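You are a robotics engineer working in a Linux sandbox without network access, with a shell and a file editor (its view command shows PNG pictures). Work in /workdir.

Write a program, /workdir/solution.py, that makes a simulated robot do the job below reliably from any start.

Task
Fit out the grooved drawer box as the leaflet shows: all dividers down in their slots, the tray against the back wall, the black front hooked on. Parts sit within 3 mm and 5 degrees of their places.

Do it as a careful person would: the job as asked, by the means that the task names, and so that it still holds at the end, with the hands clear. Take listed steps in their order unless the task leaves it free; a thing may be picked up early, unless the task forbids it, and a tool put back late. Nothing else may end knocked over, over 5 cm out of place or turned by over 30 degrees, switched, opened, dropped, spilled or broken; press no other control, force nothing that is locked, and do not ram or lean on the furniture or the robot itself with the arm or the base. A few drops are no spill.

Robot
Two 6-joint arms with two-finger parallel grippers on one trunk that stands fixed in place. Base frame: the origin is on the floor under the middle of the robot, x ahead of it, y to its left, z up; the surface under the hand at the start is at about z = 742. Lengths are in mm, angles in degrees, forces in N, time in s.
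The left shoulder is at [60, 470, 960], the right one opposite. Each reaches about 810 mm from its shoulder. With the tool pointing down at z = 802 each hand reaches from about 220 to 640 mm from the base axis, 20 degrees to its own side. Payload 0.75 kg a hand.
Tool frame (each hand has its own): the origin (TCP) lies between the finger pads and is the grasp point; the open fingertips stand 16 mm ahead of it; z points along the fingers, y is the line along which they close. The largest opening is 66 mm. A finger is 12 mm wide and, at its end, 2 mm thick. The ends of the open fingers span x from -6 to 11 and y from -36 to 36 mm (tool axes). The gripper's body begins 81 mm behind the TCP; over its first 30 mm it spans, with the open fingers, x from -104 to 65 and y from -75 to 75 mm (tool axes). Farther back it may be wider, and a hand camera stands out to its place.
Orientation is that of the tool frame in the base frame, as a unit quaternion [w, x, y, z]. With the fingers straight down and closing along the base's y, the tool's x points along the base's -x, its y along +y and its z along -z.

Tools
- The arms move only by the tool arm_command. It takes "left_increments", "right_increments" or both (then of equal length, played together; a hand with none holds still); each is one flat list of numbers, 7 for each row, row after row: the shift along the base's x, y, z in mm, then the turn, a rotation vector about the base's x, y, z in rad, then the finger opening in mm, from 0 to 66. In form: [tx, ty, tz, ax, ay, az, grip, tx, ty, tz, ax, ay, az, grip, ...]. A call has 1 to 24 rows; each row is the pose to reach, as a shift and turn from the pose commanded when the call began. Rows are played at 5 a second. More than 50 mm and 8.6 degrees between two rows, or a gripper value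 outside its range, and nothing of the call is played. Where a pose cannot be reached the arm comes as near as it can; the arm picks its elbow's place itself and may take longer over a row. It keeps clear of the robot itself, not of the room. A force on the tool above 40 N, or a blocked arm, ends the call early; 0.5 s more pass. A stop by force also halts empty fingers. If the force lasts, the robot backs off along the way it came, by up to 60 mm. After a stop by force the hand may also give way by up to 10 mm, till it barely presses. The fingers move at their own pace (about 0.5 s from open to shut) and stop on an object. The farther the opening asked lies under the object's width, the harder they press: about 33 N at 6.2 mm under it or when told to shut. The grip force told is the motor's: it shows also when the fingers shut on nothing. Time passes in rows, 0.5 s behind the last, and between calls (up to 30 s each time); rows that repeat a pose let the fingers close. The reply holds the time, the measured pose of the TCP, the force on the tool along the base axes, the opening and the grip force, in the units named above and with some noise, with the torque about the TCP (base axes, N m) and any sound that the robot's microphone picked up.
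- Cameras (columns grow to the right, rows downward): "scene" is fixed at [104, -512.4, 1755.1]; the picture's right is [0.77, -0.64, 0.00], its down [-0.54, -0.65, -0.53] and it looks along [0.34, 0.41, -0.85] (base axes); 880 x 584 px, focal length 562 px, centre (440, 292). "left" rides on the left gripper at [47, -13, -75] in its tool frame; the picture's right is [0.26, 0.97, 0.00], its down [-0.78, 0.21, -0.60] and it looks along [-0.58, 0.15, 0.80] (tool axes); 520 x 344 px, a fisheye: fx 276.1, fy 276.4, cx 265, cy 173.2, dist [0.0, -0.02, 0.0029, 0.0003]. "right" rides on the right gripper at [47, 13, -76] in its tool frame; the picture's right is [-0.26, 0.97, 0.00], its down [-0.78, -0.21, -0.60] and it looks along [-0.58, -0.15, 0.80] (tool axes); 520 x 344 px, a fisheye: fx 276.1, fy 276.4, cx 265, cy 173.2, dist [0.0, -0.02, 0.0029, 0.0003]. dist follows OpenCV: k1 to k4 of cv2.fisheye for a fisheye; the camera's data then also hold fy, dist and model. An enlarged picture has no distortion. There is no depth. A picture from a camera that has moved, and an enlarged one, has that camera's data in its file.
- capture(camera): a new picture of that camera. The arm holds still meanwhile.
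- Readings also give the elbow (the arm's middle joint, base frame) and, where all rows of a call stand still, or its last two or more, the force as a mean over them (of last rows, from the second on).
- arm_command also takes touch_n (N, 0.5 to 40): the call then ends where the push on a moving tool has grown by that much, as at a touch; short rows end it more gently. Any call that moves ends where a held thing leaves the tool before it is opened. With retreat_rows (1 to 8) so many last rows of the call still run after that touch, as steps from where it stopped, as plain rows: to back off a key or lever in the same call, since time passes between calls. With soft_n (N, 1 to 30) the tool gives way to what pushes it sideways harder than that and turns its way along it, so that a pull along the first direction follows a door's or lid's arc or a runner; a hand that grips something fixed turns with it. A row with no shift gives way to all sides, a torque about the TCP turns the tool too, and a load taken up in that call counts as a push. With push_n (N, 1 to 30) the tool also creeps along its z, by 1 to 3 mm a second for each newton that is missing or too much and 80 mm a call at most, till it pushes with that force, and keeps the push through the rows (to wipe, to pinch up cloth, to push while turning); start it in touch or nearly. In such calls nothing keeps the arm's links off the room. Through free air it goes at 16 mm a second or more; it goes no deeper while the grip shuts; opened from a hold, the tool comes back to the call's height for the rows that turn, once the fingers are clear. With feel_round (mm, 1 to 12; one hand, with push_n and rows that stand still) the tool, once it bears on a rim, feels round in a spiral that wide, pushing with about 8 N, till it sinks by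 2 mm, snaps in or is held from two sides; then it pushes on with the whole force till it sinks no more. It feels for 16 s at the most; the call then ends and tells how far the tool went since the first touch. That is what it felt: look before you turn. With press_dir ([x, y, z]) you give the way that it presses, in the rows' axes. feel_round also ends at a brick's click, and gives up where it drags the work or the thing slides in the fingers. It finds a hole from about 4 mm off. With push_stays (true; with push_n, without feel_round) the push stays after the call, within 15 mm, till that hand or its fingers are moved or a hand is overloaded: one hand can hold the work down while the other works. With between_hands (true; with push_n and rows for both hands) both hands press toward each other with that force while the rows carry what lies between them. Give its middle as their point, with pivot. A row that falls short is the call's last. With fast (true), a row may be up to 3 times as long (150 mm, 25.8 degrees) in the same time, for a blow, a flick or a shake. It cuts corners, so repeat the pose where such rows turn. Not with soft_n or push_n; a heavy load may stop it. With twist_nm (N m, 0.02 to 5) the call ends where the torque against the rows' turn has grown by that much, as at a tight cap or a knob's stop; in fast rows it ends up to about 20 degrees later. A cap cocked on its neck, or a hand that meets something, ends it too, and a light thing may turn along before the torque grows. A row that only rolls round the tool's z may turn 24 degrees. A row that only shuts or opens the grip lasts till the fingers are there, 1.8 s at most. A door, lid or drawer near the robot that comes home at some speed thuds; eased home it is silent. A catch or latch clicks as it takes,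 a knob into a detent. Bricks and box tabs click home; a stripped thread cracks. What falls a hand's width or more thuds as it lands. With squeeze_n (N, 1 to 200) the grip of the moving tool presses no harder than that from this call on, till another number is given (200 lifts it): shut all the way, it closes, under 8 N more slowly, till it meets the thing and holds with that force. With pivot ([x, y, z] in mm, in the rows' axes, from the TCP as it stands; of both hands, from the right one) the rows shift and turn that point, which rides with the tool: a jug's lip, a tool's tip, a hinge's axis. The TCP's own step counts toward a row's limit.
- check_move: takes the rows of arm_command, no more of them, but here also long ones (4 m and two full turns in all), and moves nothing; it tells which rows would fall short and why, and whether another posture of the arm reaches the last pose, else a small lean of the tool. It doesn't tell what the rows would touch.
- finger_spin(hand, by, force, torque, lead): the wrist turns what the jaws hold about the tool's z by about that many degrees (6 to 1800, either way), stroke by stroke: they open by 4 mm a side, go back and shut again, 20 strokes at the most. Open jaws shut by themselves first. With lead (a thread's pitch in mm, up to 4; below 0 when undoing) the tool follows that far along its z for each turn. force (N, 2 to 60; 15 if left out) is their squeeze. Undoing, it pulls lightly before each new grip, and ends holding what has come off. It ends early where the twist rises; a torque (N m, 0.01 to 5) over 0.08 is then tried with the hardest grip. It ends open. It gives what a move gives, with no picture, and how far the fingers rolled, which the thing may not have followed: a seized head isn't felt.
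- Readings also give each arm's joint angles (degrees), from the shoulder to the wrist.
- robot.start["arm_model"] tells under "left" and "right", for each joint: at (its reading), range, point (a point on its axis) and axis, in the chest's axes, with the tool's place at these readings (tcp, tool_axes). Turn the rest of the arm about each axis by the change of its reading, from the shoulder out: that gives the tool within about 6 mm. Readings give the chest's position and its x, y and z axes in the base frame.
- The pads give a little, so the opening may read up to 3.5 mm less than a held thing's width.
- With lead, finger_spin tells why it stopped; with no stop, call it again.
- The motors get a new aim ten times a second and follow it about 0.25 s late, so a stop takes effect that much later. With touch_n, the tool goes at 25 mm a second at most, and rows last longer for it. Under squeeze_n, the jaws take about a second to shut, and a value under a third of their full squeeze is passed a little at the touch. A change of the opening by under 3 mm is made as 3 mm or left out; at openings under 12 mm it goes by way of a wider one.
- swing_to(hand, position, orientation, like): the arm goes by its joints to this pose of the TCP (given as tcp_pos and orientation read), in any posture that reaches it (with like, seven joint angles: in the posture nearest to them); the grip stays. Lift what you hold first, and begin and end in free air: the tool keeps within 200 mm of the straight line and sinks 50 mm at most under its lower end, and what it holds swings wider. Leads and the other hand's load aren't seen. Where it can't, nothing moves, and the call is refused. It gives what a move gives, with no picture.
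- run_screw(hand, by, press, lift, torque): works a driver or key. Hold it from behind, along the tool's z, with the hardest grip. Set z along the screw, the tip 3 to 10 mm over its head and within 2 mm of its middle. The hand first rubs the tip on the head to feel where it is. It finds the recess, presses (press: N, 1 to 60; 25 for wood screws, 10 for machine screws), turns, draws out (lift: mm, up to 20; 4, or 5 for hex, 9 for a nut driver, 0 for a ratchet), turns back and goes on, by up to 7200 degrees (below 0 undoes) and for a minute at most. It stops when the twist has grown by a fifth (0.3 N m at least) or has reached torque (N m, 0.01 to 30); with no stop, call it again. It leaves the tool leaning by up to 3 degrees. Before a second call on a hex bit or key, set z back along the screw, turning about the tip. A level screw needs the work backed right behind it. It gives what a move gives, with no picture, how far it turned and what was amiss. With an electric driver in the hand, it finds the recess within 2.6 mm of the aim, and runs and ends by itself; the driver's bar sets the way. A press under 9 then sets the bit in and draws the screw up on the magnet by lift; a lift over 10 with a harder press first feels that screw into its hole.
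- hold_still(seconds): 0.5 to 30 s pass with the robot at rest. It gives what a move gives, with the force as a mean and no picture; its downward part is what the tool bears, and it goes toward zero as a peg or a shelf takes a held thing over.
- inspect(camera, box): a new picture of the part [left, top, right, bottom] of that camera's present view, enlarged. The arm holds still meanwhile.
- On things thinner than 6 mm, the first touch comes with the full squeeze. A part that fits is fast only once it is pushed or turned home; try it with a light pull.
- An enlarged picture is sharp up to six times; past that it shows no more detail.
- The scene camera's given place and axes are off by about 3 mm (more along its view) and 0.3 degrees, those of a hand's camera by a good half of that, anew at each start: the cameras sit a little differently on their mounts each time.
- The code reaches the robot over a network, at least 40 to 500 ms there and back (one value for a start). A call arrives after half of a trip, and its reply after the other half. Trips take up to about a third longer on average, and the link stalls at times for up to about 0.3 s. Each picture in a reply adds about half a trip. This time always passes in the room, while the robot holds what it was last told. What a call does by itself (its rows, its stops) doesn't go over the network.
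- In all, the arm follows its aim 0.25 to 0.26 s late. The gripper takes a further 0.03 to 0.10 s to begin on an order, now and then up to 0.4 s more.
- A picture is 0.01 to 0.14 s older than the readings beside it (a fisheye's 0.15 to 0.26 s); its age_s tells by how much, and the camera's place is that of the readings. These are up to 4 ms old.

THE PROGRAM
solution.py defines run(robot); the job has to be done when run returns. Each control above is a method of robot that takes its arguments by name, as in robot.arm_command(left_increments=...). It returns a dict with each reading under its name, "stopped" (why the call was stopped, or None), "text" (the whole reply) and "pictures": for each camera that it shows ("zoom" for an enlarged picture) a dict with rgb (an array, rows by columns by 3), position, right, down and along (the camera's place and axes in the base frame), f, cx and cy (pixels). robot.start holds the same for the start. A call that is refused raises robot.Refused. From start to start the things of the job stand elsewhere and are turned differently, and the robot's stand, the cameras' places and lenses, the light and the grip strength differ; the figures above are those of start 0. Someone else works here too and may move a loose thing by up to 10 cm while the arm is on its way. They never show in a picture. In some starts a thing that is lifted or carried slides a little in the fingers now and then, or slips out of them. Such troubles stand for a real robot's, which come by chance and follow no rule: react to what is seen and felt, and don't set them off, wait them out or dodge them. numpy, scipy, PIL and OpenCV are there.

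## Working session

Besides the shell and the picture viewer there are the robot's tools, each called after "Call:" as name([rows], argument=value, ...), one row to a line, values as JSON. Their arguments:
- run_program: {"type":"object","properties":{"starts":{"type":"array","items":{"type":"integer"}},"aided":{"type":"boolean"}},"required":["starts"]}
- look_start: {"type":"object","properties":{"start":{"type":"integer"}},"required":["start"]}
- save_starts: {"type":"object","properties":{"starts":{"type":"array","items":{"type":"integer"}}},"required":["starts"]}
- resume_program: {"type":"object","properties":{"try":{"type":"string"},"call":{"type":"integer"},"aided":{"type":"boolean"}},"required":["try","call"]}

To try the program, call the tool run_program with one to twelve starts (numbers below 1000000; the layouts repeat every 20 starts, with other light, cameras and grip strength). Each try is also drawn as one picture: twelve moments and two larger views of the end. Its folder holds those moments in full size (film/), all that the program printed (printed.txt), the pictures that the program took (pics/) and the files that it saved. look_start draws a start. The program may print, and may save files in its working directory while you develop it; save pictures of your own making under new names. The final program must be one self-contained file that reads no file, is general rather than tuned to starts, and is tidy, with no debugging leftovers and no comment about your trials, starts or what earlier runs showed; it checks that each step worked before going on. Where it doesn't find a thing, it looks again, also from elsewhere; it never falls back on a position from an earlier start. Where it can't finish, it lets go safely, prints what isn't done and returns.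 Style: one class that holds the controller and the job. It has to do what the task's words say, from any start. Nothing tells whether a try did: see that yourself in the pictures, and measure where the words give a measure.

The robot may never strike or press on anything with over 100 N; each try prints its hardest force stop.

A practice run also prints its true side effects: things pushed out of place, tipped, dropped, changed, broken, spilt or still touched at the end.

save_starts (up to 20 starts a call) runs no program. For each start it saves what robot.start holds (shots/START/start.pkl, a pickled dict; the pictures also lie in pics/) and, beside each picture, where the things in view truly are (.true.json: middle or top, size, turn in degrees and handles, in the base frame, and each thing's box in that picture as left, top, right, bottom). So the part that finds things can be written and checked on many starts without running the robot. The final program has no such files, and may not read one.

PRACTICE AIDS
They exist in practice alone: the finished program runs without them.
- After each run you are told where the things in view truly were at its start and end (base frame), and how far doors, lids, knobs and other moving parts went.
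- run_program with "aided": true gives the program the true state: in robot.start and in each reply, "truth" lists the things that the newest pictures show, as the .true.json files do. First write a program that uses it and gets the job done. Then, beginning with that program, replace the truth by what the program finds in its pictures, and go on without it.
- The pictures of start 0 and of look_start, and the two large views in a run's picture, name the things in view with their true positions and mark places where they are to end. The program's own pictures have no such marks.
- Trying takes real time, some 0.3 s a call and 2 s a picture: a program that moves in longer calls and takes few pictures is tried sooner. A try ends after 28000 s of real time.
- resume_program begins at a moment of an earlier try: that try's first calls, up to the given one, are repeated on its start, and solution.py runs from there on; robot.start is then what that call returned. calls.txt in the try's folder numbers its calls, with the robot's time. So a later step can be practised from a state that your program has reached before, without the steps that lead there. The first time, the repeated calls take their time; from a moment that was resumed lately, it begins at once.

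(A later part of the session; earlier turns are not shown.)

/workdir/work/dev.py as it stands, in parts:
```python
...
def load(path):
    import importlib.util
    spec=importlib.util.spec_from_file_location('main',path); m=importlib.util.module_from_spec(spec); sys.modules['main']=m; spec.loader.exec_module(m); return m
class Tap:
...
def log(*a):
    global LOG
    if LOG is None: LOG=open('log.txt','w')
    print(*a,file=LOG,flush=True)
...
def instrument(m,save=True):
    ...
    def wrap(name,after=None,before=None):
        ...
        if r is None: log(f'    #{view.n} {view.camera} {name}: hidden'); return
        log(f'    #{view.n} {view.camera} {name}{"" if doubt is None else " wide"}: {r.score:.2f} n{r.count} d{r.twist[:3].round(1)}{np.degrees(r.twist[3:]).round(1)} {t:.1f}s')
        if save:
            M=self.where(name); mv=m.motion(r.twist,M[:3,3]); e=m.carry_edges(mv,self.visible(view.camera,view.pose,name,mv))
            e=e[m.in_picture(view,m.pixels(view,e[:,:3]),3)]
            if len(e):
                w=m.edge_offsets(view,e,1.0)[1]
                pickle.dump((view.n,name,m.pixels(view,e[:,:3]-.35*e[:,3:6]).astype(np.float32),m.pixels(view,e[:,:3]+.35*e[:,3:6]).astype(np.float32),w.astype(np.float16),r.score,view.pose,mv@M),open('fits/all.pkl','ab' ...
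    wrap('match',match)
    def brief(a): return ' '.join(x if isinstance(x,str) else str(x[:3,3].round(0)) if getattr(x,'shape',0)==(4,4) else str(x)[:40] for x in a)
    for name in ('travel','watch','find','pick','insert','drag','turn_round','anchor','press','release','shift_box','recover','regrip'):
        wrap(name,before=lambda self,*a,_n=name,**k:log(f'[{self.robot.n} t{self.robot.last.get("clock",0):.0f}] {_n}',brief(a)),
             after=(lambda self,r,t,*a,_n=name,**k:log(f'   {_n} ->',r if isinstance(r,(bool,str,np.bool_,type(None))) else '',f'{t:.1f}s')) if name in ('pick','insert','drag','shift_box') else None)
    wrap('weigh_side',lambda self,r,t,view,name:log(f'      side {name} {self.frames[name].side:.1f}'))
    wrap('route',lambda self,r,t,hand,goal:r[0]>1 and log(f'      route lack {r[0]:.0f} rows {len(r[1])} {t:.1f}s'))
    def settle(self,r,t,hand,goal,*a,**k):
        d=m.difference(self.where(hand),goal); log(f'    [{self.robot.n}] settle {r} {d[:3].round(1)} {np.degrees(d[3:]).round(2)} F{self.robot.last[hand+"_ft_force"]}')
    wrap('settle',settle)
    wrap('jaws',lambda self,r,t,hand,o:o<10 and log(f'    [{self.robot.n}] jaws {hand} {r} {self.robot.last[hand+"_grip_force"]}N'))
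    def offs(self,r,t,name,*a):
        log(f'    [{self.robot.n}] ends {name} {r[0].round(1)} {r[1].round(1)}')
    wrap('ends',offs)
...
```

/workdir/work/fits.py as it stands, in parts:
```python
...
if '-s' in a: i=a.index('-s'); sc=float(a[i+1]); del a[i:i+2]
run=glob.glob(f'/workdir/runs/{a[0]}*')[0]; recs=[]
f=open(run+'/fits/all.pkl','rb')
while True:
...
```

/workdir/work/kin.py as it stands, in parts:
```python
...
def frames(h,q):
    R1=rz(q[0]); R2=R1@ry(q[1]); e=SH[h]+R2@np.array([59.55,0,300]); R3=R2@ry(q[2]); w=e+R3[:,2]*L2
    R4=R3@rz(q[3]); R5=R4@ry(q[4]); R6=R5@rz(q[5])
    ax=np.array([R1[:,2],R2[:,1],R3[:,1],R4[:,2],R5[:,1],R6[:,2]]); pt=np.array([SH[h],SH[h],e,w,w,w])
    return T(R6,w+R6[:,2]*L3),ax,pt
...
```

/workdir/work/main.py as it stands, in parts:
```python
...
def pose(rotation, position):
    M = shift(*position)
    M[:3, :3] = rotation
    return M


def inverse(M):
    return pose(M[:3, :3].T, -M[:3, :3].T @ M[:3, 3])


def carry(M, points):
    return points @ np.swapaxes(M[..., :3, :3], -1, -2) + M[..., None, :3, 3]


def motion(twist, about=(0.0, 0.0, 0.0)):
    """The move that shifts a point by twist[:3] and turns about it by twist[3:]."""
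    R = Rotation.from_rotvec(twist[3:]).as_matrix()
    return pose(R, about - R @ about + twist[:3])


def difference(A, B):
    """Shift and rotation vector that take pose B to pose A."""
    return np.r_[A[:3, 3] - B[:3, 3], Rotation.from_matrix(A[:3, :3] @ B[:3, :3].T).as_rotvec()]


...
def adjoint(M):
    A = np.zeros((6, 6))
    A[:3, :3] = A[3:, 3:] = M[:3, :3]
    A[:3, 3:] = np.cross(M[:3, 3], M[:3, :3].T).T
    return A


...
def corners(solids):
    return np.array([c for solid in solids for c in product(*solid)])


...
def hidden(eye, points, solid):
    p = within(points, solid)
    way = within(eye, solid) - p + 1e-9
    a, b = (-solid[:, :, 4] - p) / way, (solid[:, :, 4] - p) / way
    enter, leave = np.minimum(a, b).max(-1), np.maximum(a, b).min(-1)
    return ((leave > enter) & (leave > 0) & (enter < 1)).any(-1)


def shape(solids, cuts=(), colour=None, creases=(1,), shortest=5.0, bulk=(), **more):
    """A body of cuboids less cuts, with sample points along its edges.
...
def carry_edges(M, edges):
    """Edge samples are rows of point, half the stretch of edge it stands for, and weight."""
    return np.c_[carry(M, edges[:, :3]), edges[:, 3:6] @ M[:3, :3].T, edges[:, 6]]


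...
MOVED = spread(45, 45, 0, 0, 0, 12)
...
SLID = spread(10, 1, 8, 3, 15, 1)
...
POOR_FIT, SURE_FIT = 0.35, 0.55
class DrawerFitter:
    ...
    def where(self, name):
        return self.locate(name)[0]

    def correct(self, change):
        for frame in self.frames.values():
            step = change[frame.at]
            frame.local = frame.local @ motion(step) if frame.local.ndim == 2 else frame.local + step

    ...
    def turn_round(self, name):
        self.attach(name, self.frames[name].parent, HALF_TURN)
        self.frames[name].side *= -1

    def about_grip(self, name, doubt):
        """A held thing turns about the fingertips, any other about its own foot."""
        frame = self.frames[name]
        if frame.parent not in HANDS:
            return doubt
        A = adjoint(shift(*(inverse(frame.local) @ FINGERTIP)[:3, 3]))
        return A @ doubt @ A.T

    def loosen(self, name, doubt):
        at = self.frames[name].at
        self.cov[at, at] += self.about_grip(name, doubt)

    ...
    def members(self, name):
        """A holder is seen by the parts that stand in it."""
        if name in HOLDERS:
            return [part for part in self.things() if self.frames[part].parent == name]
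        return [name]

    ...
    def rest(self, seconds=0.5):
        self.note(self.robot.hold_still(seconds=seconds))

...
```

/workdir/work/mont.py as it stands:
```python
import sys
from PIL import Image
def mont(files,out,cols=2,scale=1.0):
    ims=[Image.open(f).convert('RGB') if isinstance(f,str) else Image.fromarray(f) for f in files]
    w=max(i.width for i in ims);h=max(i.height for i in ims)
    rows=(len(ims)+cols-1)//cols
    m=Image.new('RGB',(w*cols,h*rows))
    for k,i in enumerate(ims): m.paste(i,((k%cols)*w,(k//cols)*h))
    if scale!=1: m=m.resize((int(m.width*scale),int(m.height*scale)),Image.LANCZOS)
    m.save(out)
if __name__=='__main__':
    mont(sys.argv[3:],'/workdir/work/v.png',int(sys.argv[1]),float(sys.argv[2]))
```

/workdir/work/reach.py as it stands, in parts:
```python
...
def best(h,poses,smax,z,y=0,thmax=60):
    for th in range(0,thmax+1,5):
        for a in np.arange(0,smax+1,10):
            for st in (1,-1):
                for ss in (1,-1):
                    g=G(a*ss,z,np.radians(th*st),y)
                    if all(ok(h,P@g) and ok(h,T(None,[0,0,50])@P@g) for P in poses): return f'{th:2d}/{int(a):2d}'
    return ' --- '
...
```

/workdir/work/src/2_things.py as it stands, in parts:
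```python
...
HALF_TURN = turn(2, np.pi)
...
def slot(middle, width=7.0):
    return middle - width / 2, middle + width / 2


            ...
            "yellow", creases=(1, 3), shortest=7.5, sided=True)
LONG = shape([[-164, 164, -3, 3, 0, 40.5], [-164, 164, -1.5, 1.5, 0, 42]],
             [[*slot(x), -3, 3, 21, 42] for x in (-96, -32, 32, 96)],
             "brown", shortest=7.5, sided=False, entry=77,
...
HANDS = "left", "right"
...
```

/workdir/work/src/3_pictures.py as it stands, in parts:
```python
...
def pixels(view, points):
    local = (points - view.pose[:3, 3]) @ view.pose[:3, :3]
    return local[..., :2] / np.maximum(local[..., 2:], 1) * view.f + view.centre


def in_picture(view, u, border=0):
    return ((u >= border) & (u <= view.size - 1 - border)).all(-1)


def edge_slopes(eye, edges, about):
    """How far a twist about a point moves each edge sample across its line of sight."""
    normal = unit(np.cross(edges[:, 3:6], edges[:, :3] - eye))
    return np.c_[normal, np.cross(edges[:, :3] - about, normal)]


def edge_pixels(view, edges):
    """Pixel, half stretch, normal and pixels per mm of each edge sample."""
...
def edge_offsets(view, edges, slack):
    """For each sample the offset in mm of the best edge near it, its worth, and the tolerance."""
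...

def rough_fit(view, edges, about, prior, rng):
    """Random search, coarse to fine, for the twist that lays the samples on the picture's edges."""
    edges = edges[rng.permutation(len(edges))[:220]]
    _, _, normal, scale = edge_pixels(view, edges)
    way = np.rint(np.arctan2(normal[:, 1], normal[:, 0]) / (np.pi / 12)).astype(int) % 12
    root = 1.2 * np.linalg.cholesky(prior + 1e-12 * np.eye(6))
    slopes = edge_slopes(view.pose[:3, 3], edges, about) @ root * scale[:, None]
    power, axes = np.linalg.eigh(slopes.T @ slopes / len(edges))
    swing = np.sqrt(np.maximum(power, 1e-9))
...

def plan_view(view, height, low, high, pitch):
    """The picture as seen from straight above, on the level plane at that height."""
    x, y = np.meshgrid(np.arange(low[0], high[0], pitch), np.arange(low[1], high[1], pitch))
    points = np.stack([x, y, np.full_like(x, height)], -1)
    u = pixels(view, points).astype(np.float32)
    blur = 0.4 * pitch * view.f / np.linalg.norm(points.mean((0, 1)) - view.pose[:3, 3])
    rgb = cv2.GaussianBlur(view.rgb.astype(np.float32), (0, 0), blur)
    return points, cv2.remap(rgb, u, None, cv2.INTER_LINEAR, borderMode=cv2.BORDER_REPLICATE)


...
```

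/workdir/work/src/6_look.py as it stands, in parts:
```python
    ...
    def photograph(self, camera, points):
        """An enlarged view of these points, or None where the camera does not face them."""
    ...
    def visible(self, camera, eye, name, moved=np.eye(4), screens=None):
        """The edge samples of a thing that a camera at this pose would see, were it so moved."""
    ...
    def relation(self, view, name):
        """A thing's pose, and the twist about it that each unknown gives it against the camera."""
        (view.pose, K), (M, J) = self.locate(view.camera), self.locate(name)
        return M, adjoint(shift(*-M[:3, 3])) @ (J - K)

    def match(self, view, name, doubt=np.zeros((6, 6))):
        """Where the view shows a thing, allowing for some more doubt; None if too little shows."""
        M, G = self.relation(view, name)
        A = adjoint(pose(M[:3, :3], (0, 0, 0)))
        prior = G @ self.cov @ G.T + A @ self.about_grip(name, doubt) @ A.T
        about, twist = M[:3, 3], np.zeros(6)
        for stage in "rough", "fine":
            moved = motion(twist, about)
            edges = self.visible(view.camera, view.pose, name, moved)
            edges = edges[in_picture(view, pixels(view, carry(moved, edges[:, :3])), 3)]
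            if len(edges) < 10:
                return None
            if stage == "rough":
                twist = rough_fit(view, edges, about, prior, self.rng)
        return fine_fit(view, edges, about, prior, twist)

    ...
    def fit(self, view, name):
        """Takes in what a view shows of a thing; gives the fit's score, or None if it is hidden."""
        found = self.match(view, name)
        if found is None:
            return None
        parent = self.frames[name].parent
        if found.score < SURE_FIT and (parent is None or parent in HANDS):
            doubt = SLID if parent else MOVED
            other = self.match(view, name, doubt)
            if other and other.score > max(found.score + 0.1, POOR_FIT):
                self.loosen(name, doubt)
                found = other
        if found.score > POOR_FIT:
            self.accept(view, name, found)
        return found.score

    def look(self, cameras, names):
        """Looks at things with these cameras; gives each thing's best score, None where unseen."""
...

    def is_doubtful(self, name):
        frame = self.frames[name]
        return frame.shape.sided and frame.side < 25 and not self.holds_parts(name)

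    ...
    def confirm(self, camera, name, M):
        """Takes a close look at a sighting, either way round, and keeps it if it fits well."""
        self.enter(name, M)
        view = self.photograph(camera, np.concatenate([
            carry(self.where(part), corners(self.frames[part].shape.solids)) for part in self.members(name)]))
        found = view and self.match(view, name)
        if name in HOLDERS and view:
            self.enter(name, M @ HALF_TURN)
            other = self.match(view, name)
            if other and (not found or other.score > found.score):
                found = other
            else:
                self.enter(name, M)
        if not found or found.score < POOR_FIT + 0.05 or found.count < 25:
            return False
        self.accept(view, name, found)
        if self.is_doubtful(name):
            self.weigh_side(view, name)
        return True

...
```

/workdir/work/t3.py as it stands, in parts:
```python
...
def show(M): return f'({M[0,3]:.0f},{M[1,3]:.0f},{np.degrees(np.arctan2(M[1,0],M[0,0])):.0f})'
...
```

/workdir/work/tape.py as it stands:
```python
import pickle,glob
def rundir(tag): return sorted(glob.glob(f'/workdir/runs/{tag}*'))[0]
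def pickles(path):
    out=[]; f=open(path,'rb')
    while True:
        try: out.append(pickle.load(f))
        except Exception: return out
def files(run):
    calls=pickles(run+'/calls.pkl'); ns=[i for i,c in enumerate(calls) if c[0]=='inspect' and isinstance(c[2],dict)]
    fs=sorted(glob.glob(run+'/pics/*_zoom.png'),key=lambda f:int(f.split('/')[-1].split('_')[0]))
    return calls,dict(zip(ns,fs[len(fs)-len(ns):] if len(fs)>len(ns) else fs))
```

View /workdir/work/v.png

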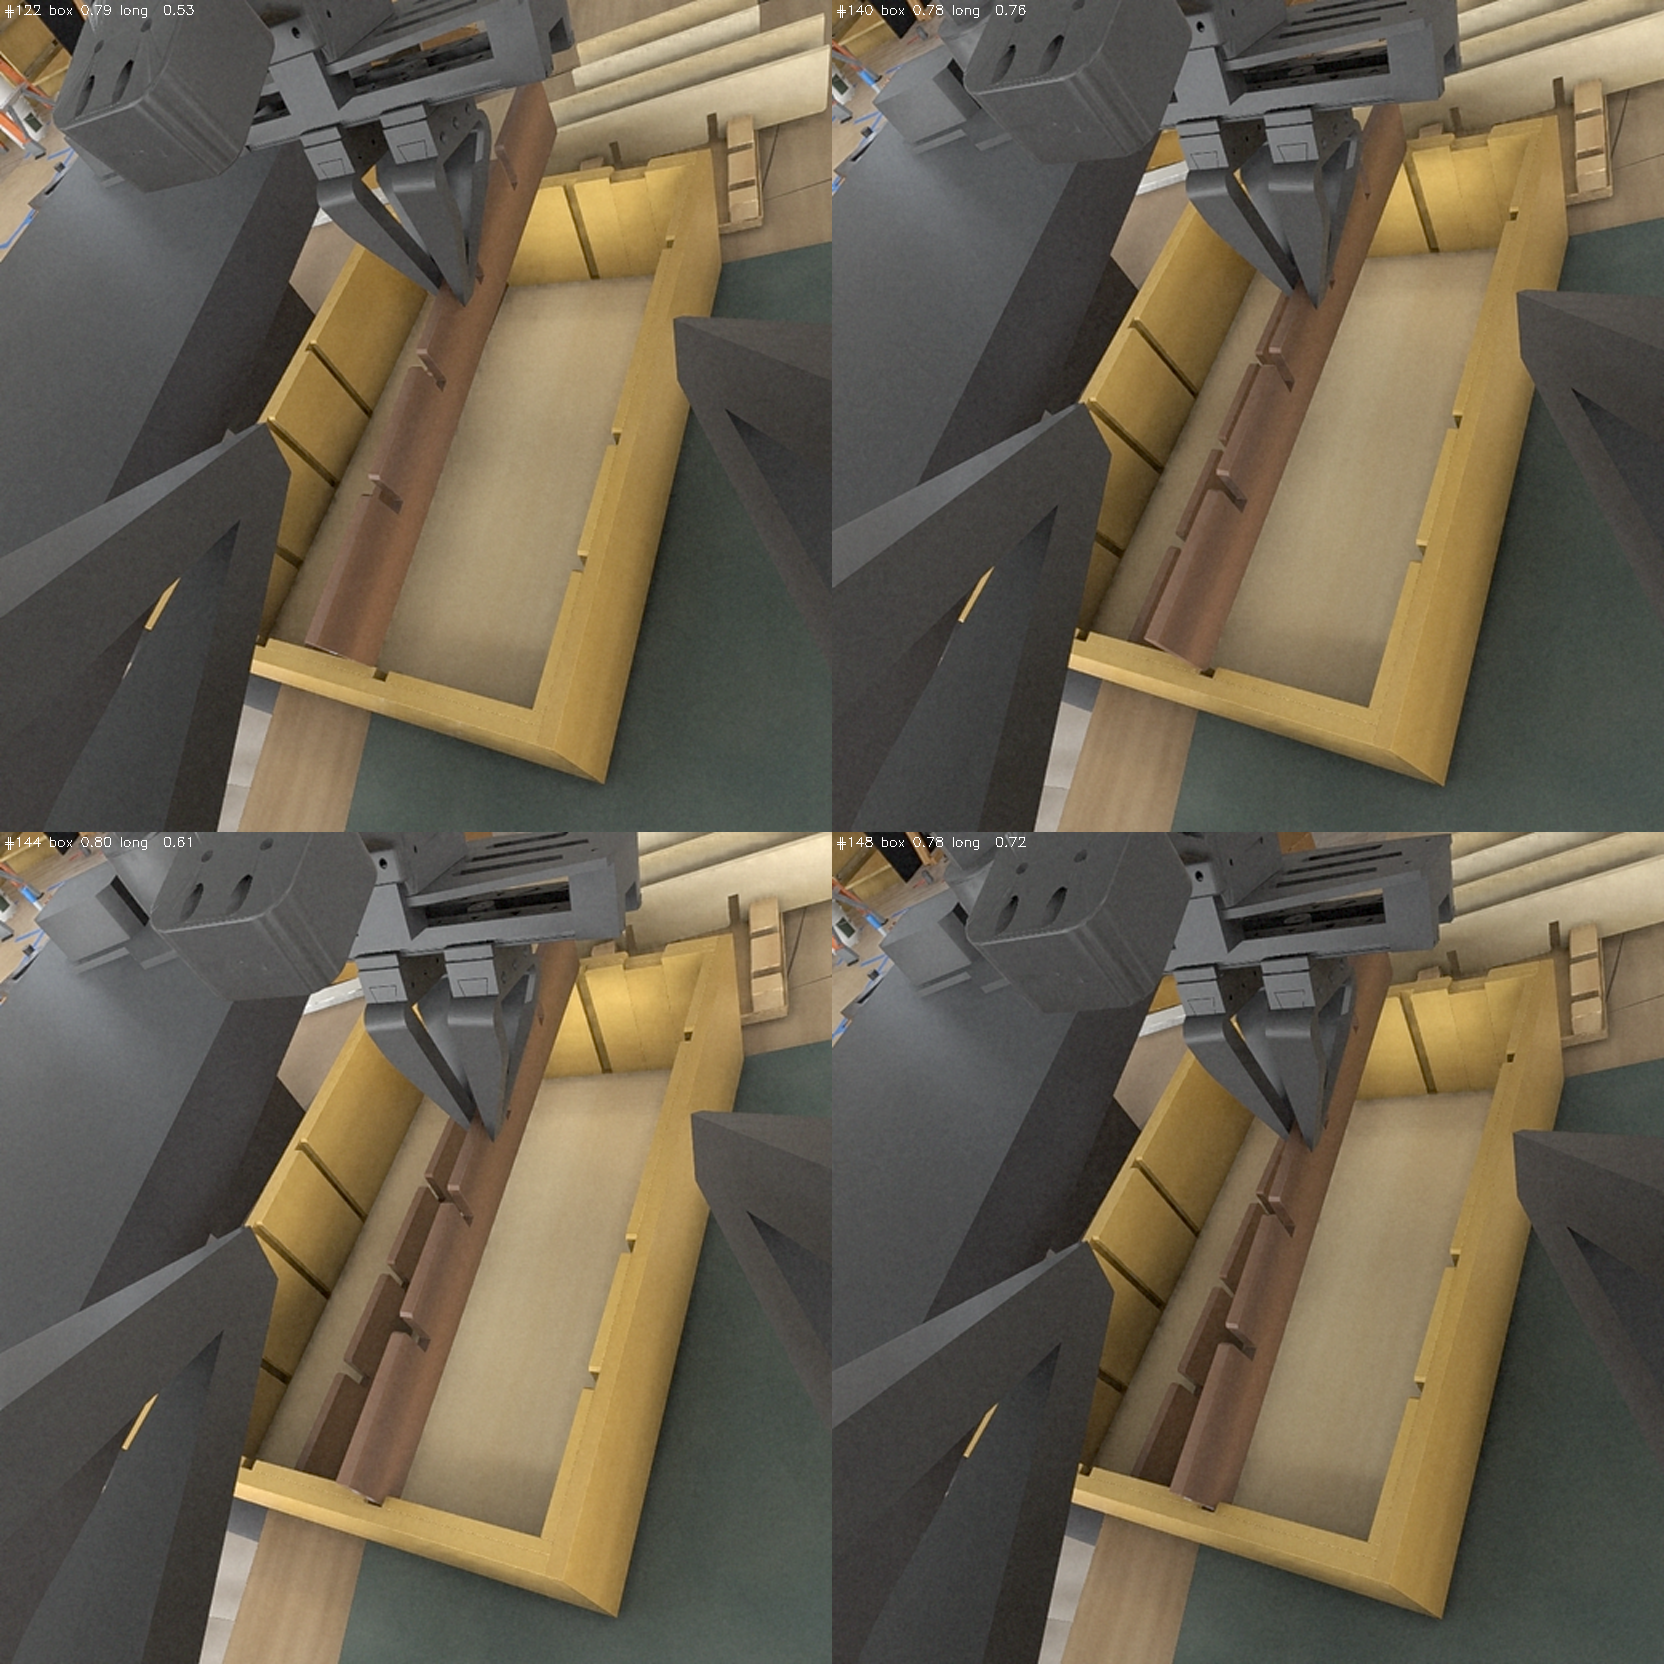

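```bash
cd /workdir/work; cat > crop.py <<'E'
"""python3 crop.py RUN x0 y0 x1 y1 scale n1 n2 ... [-fit]"""
import sys,pickle,glob,numpy as np,cv2
from PIL import Image
from mont import mont
import tape
a=sys.argv[1:]; fit='-fit' in a
if fit: a.remove('-fit')
run=glob.glob(f'/workdir/runs/{a[0]}*')[0]; x0,y0,x1,y1=map(int,a[1:5]); sc=float(a[5]); F=tape.files(run)[1]
recs=[]; f=open(run+'/fits/all.pkl','rb')
while True:
    try: recs.append(pickle.load(f))
    except EOFError: break
ims=[]
for n in map(int,a[6:]):
    im=np.array(Image.open(F[n]).convert('RGB'))[y0:y1,x0:x1]; im=np.clip((im/255.)**.75*255,0,255).astype(np.uint8)
    im=cv2.resize(im,None,fx=sc,fy=sc,interpolation=cv2.INTER_CUBIC); best={}
    for r in recs:
        if r[0]==n and r[5]>best.get(r[1],[0]*6)[5]: best[r[1]]=r
    for r in (best.values() if fit else []):
        for p,q,w in zip(*r[2:5]): cv2.line(im,tuple(np.rint(((p-(x0,y0)+.5)*sc-.5)*16).astype(int)),tuple(np.rint(((q-(x0,y0)+.5)*sc-.5)*16).astype(int)),(0,255,255) if w>.4 else (255,0,255),1,cv2.LINE_AA,4)
    cv2.putText(im,f'#{n}',(4,14),0,.45,(255,255,255),1); ims.append(im)
mont(ims,'/workdir/work/v.png',min(3,len(ims)))
E
python3 crop.py 012_start20 190 260 310 380 4.5 141 145 149 170 175 188 -fit; sed -n 160,200p ../runs/012_start20/log.txt | grep scene | cut -c1-100
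```

```text
    #158 scene box: 0.87 n292 d[ 0.1 -0.1  0. ][-0. -0. -0.] 0.0s
    #158 scene long divider 2: 0.56 n106 d[-0.2  0.8 -0.3][ 0.7 -0.2 -0.5] 0.0s
    #164 scene box: 0.88 n293 d[-0.3 -0.2 -0. ][-0. -0.  0.] 0.0s
    #164 scene long divider 2: 0.50 n103 d[ 0.1 -0.5  0.5][-0.2  0.4  0.2] 0.0s
    #164 scene long divider 2 wide: 0.72 n103 d[-3.4 -0.  -2.1][1.2 7.8 0.2] 0.0s
    #168 scene box: 0.87 n286 d[-0.  -0.1  0. ][-0. -0.  0.] 0.0s
    #168 scene long divider 2: 0.60 n109 d[-0.5 -0.  -0.4][ 0.1  0.1 -0.1] 0.0s
    #172 scene box: 0.87 n292 d[-0.  0. -0.][-0. -0.  0.] 0.0s
    #172 scene long divider 2: 0.56 n106 d[-0.2  0.3 -0.3][ 0.2 -0.1 -0.2] 0.0s
    #176 scene box: 0.87 n287 d[-0.  0. -0.][-0. -0. -0.] 0.0s
    #176 scene long divider 2: 0.62 n107 d[-0.1 -0.   0. ][ 0.2  0.1 -0.1] 0.0s
    #185 scene box: 0.87 n293 d[-0.  0. -0.][-0. -0.  0.] 0.0s
    #185 scene long divider 2: 0.55 n108 d[0.1 0.2 0.3][ 0.4  0.1 -0.3] 0.1s
    #189 scene box: 0.87 n295 d[-0.  0. -0.][-0. -0.  0.] 0.0s
    #189 scene long divider 2: 0.64 n101 d[ 0.2 -0.3  0.5][ 0.1  0.1 -0. ] 0.1sTraceback (most recent call last):
  File "/workdir/work/crop.py", line 15, in <module>
    im=np.array(Image.open(F[n]).convert('RGB'))[y0:y1,x0:x1]; im=np.clip((im/255.)**.75*255,0,255).astype(np.uint8)
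                           ~^^^
KeyError: 170
```

View /workdir/work/v.png

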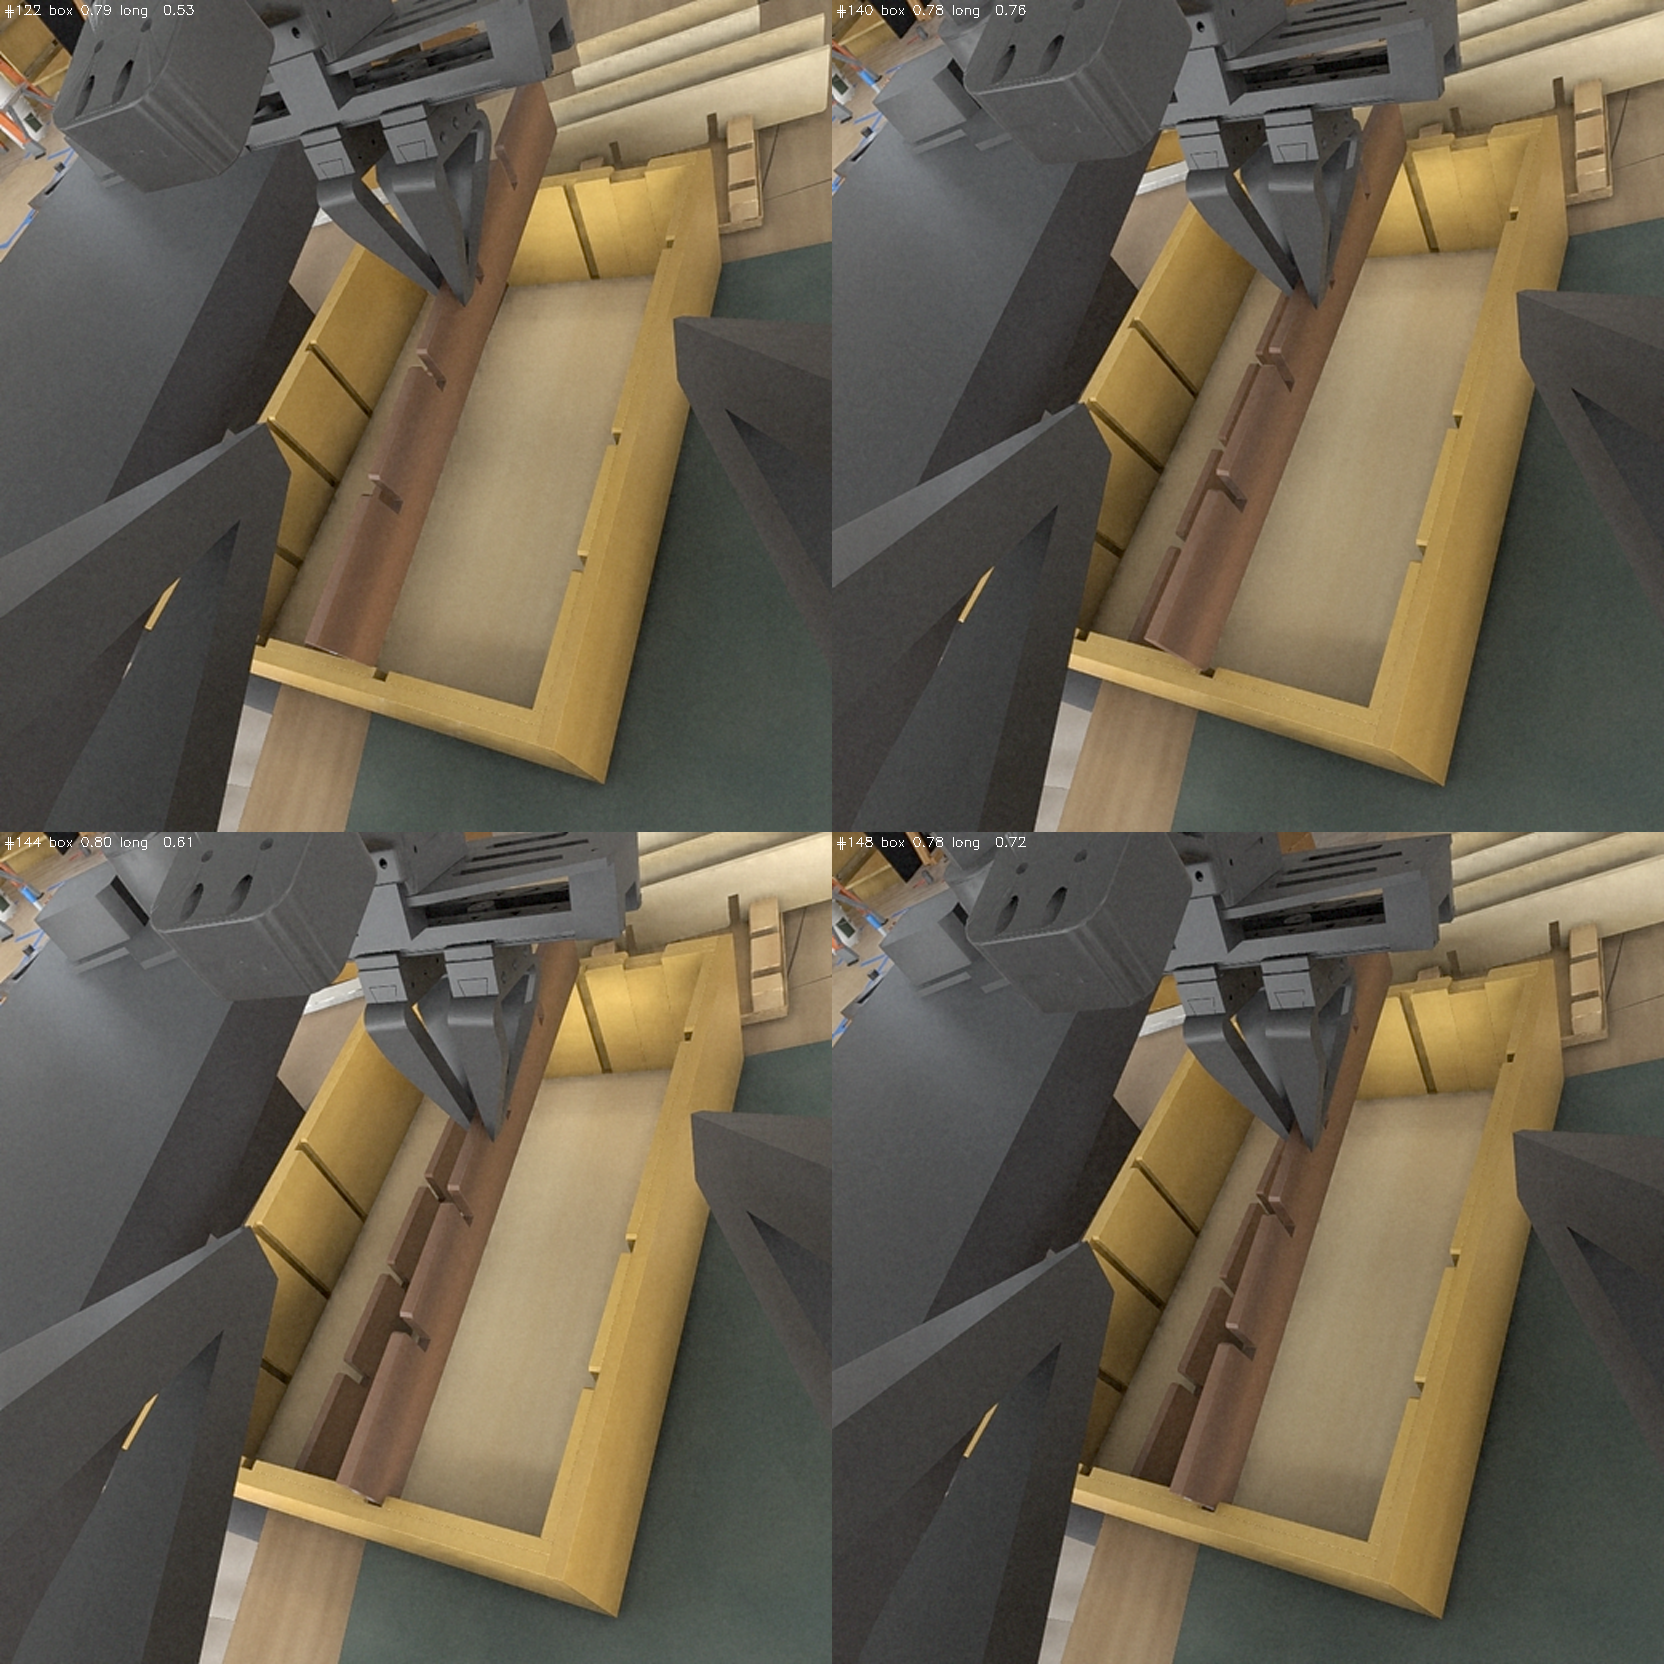

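```bash
cd /workdir/work; python3 crop.py 012_start20 190 260 310 380 4 141 145 149 168 172 185 -fit
```

```text
(no output)
```

View /workdir/work/v.png

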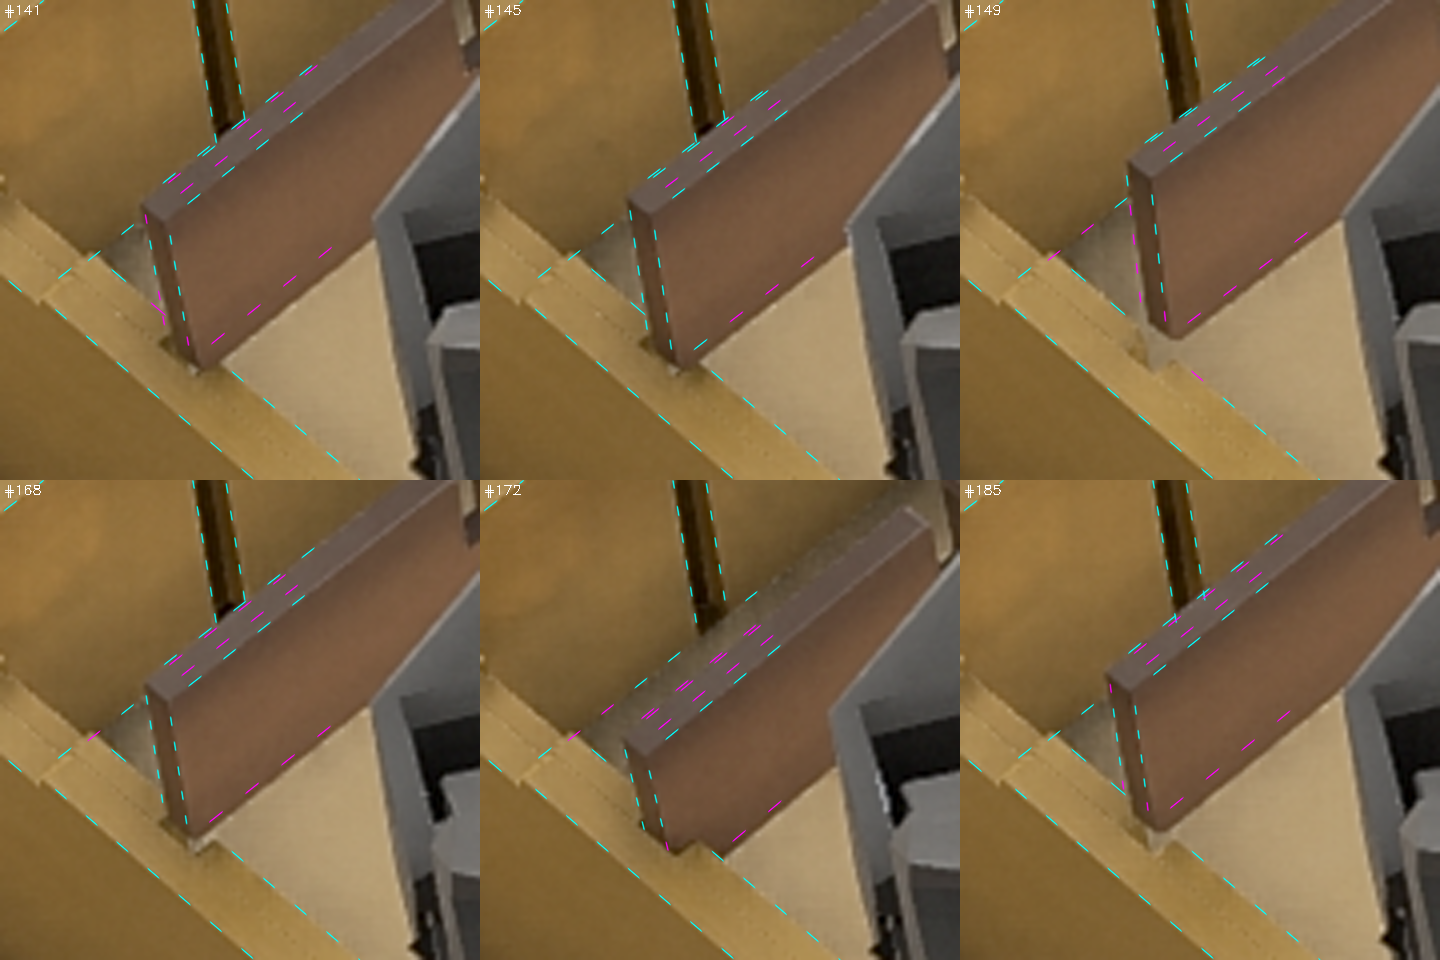

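```bash
cd /workdir/work; python3 crop.py 012_start23 0 60 520 520 1.7 54 106 
```

```text
(no output)
```

View /workdir/work/v.png

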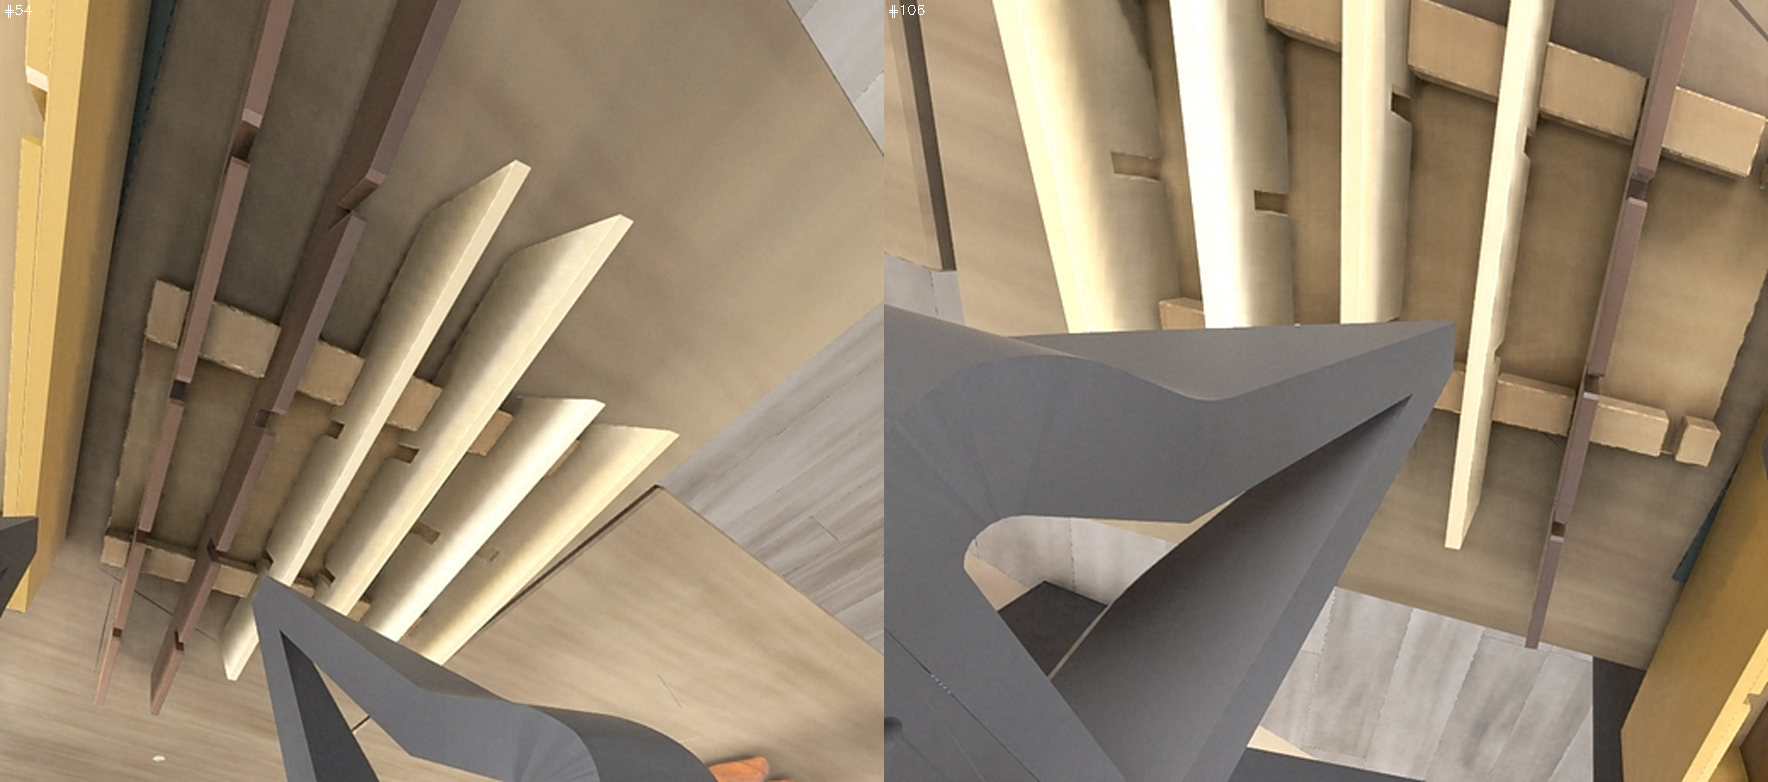

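```bash
cd /workdir/work; python3 - <<'E'
import re
p='src/2_things.py'; s=open(p).read()
s=s.replace("""LONG = shape([[-164, 164, -3, 3, 0, 40.5], [-164, 164, -1.5, 1.5, 0, 42]],
             [[*slot(x), -3, 3, 21, 42] for x in (-96, -32, 32, 96)],""","""LONG = shape([[-164, 164, -3, 3, 0, 42]], [[*slot(x), -3, 3, 21, 42] for x in (-96, -32, 32, 96)],""")
open(p,'w').write(s)

p='src/3_pictures.py'; s=open(p).read()
a=s.index('def rough_fit'); b=s.index('def plan_view')
s=s[:a]+'''def rough_fit(sights, about, prior, rng):
    """Random search, coarse to fine, for the twist that lays the samples on the pictures' edges.

    Each sight is a view with the edge samples that it should show.
    """
    root = 1.2 * np.linalg.cholesky(prior + 1e-12 * np.eye(6))
    probes, slopes = [], []
    for view, edges in sights:
        some = edges[rng.permutation(len(edges))[:220 // len(sights)]]
        _, _, normal, scale = edge_pixels(view, some)
        finest = max(1.2, 0.4 * np.median(scale))
        slopes.append(edge_slopes(view.pose[:3, 3], some, about) @ root * scale[:, None] / finest)
        probes.append(Record(view=view, arms=np.float32(some[:, :3] - about), finest=finest,
                             way=np.rint(np.arctan2(*normal.T[::-1]) / (np.pi / 12)).astype(int) % 12,
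                             share=some[:, 6] * len(edges) / len(some)))
    slopes, share = np.concatenate(slopes), np.concatenate([probe.share for probe in probes])
    power, axes = np.linalg.eigh(slopes.T @ slopes / len(slopes))
    swing = np.sqrt(np.maximum(power, 1e-9))
    if swing[-1] < 0.7:
        return np.zeros(6)

    def distances(z):
        twist = z @ root.T
        turns, out = Rotation.from_rotvec(twist[:, 3:]).as_matrix(), []
        for probe in probes:
            view, to_camera = probe.view, inverse(probe.view.pose)
            local = (probe.arms @ np.float32(to_camera[:3, :3] @ turns).swapaxes(1, 2)
                     + np.float32(carry(to_camera, about + twist[:, :3]))[:, None])
            u = np.rint(local[..., :2] / np.maximum(local[..., 2:], 1) * view.f + view.centre)
            x, y = np.clip(u, 0, view.size - 1).astype(int).transpose(2, 0, 1)
            out.append(np.where(in_picture(view, u), view.distance[probe.way, y, x], 99) / probe.finest)
        return np.concatenate(out, 1)

    def ranking(tolerance):
        return np.argsort(0.004 * (z * z).sum(1) - 1 / (1 + (d / tolerance) ** 2) @ share / share.sum())

    coarsest = max(1.5, 0.25 * np.cbrt(np.maximum(swing[-3:], 0.8).prod()))
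    large = coarsest > 2
    z = rng.normal(size=(3000 if large else 600, 6))
    z[0] = 0
    d = distances(z)
    for k, tolerance in enumerate(np.geomspace(coarsest, 1, 14 if large else 7)):
        keep = ranking(tolerance)[:max(8, int(60 * 0.82 ** k))]
        z, d = z[keep], d[keep]
        steps = rng.normal(size=(250, 6)) * rng.uniform(0.2, 1, (250, 1))
        fresh = z[rng.integers(len(z), size=250)] + steps * np.minimum(0.5, tolerance / swing) @ axes.T
        z, d = np.concatenate([z, fresh]), np.concatenate([d, distances(fresh)])
    return root @ z[ranking(1)[0]]


def fine_fit(sights, about, prior, twist):
    """Refines a twist; gives it with the information that each view holds and a score."""
    pull = np.linalg.inv(prior + 1e-12 * np.eye(6))
    for slack in 2.0, 1.4, 1.0, 1.0, 1.0:
        information, push, worths = [], -pull @ twist, []
        for view, edges in sights:
            moved = carry_edges(motion(twist, about), edges)
            offset, worth, tolerance = edge_offsets(view, moved, slack)
            slopes = edge_slopes(view.pose[:3, 3], moved, about + twist[:3])
            weighted = slopes.T * worth * edges[:, 6] / (0.7 * tolerance) ** 2
            information.append(weighted @ slopes)
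            push += weighted @ offset
            worths.append(np.c_[worth, edges[:, 6]])
        step = np.linalg.solve(sum(information) + pull, push)
        turned = Rotation.from_rotvec(step[3:]) * Rotation.from_rotvec(twist[3:])
        twist = np.r_[twist[:3] + step[:3], turned.as_rotvec()]
    worth, weight = np.concatenate(worths).T
    return Record(twist=twist, views=[view for view, _ in sights], information=information,
                  count=len(worth), score=np.average(worth, weights=weight))


'''+s[b:]
open(p,'w').write(s)

p='src/6_look.py'; s=open(p).read()
a=s.index('    def match('); b=s.index('    def is_doubtful')
s=s[:a]+'''    def sights(self, views, name, moved=np.eye(4)):
        """The views that would show enough of a thing so moved, each with the edges that it shows."""
        found = []
        for view in views:
            view.pose = self.where(view.camera)
            edges = self.visible(view.camera, view.pose, name, moved)
            edges = edges[in_picture(view, pixels(view, carry(moved, edges[:, :3])), 3)]
            if len(edges) >= 10:
                found.append((view, edges))
        return found

    def match(self, views, name, doubt=np.zeros((6, 6))):
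        """Where these views show a thing, allowing for some more doubt; None if too little shows."""
        sights = self.sights(views, name)
        if not sights:
            return None
        M, G = self.relation(sights[0][0], name)
        A = adjoint(pose(M[:3, :3], (0, 0, 0)))
        prior = G @ self.cov @ G.T + A @ self.about_grip(name, doubt) @ A.T
        twist = rough_fit(sights, M[:3, 3], prior, self.rng)
        sights = self.sights(views, name, motion(twist, M[:3, 3]))
        return fine_fit(sights, M[:3, 3], prior, twist) if sights else None

    def accept(self, name, found):
        view = found.views[0]
        M, G = self.relation(view, name)
        seen = inverse(view.pose) @ motion(found.twist, M[:3, 3]) @ M
        for _ in range(3):
            link = self.cov @ G.T
            self.correct(link @ np.linalg.solve(G @ link, difference(view.pose @ seen, M)))
            M, G = self.relation(view, name)
        for view, information in zip(found.views, found.information):
            G = self.relation(view, name)[1]
            link = self.cov @ G.T
            self.cov -= link @ np.linalg.solve(np.eye(6) + information @ G @ link, information) @ link.T
        self.cov = (self.cov + self.cov.T) / 2
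        if self.is_doubtful(name):
            self.weigh_side(found.views, name)

    def weigh_side(self, views, name):
        """Gathers evidence on which way round a nearly symmetric thing stands."""
        M, frame = self.where(name), self.frames[name]
        for sign, moved in (1, np.eye(4)), (-1, M @ HALF_TURN @ inverse(M)):
            for view, edges in self.sights(views, name, moved):
                frame.side += sign * (edge_offsets(view, carry_edges(moved, edges), 1.2)[1] - 0.4).sum()
        if frame.side < 0:
            self.turn_round(name)

    def fit(self, views, name):
        """Takes in what views show of a thing; gives the fit's score, or None if it is hidden."""
        found = self.match(views, name)
        if found is None:
            return None
        parent = self.frames[name].parent
        if parent in HANDS or (parent is None and found.score < SURE_FIT):
            doubt = SLID if parent else MOVED
            other = self.match(views, name, doubt)
            if other and other.score > max(found.score + 0.08, POOR_FIT) and other.count > 0.7 * found.count:
                self.loosen(name, doubt)
                found = other
        if found.score > POOR_FIT:
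            self.accept(name, found)
        return found.score

    def look(self, cameras, names):
        """Looks at things with these cameras; gives each thing's best score, None where unseen.

        The first thing is fitted view by view and so places the cameras; the others in all at once.
        """
        points = np.concatenate([carry(self.where(part), corners(self.frames[part].shape.solids))
                                 for name in names for part in self.members(name)])
        views = list(filter(None, (self.photograph(camera, points) for camera in cameras)))
        self.rest()
        return self.study(views, names)

    def study(self, views, names):
        first = max(filter(None, (self.fit([view], names[0]) for view in views)), default=None)
        return {names[0]: first, **{name: self.fit(views, name) for name in names[1:]}}

'''+s[b:]
s=s.replace("found = view and self.match(view, name)","found = view and self.match([view], name)").replace("other = self.match(view, name)\n","other = self.match([view], name)\n")
s=s.replace("""        self.accept(view, name, found)
        if self.is_doubtful(name):
            self.weigh_side(view, name)
        return True""","""        self.accept(name, found)
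        return True""")
open(p,'w').write(s)

p='dev.py'; s=open(p).read()
a=s.index('    def match(self'); b=s.index("    wrap('match'")
s=s[:a]+'''    def match(self,r,t,views,name,doubt=None):
        tag=' '.join(f'#{v.n}{v.camera[0]}' for v in (r.views if r else views))
        if r is None: log(f'    {tag} {name}: hidden'); return
        M=self.where(name); R=M[:3,:3]
        log(f'    {tag} {name}{"" if doubt is None else " wide"}: {r.score:.2f} n{r.count} d{(r.twist[:3]@R).round(1)}{np.degrees(r.twist[3:]@R).round(1)}')
        if save:
            mv=m.motion(r.twist,M[:3,3])
            for view,e in self.sights(r.views,name,mv):
                e=m.carry_edges(mv,e); w=m.edge_offsets(view,e,1.0)[1]
                pickle.dump((view.n,name,m.pixels(view,e[:,:3]-.35*e[:,3:6]).astype(np.float32),m.pixels(view,e[:,:3]+.35*e[:,3:6]).astype(np.float32),w.astype(np.float16),r.score,view.pose,mv@M),open('fits/all.pkl','ab'))
    def snap(self,views,names):
        if save:
            fr={k:{**vars(v),'shape':None} for k,v in self.frames.items()}
            pickle.dump(dict(frames=fr,cov=self.cov.astype(np.float64),arms=self.arms,done=list(self.done),fixtures=self.fixtures,mat=self.mat_edge,views=[(v.n,v.camera,v.f,v.centre) for v in views],names=names),open(f'fits/s{views[0].n if views else 0}.pkl','wb'))
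    wrap('study',before=snap)
'''+s[b:]
s=s.replace("wrap('weigh_side',lambda self,r,t,view,name:","wrap('weigh_side',lambda self,r,t,views,name:")
open(p,'w').write(s)
E
python3 dev.py; cat tape.py; df -h /workdir | tail -1; du -sh ../runs/012_start20
```

```text
import pickle,glob
def rundir(tag): return sorted(glob.glob(f'/workdir/runs/{tag}*'))[0]
def pickles(path):
    out=[]; f=open(path,'rb')
    while True:
        try: out.append(pickle.load(f))
        except Exception: return out
def files(run):
    calls=pickles(run+'/calls.pkl'); ns=[i for i,c in enumerate(calls) if c[0]=='inspect' and isinstance(c[2],dict)]
    fs=sorted(glob.glob(run+'/pics/*_zoom.png'),key=lambda f:int(f.split('/')[-1].split('_')[0]))
    return calls,dict(zip(ns,fs[len(fs)-len(ns):] if len(fs)>len(ns) else fs))
/dev/vda        252G  2.0G   80G   3% /
46M	../runs/012_start20
```

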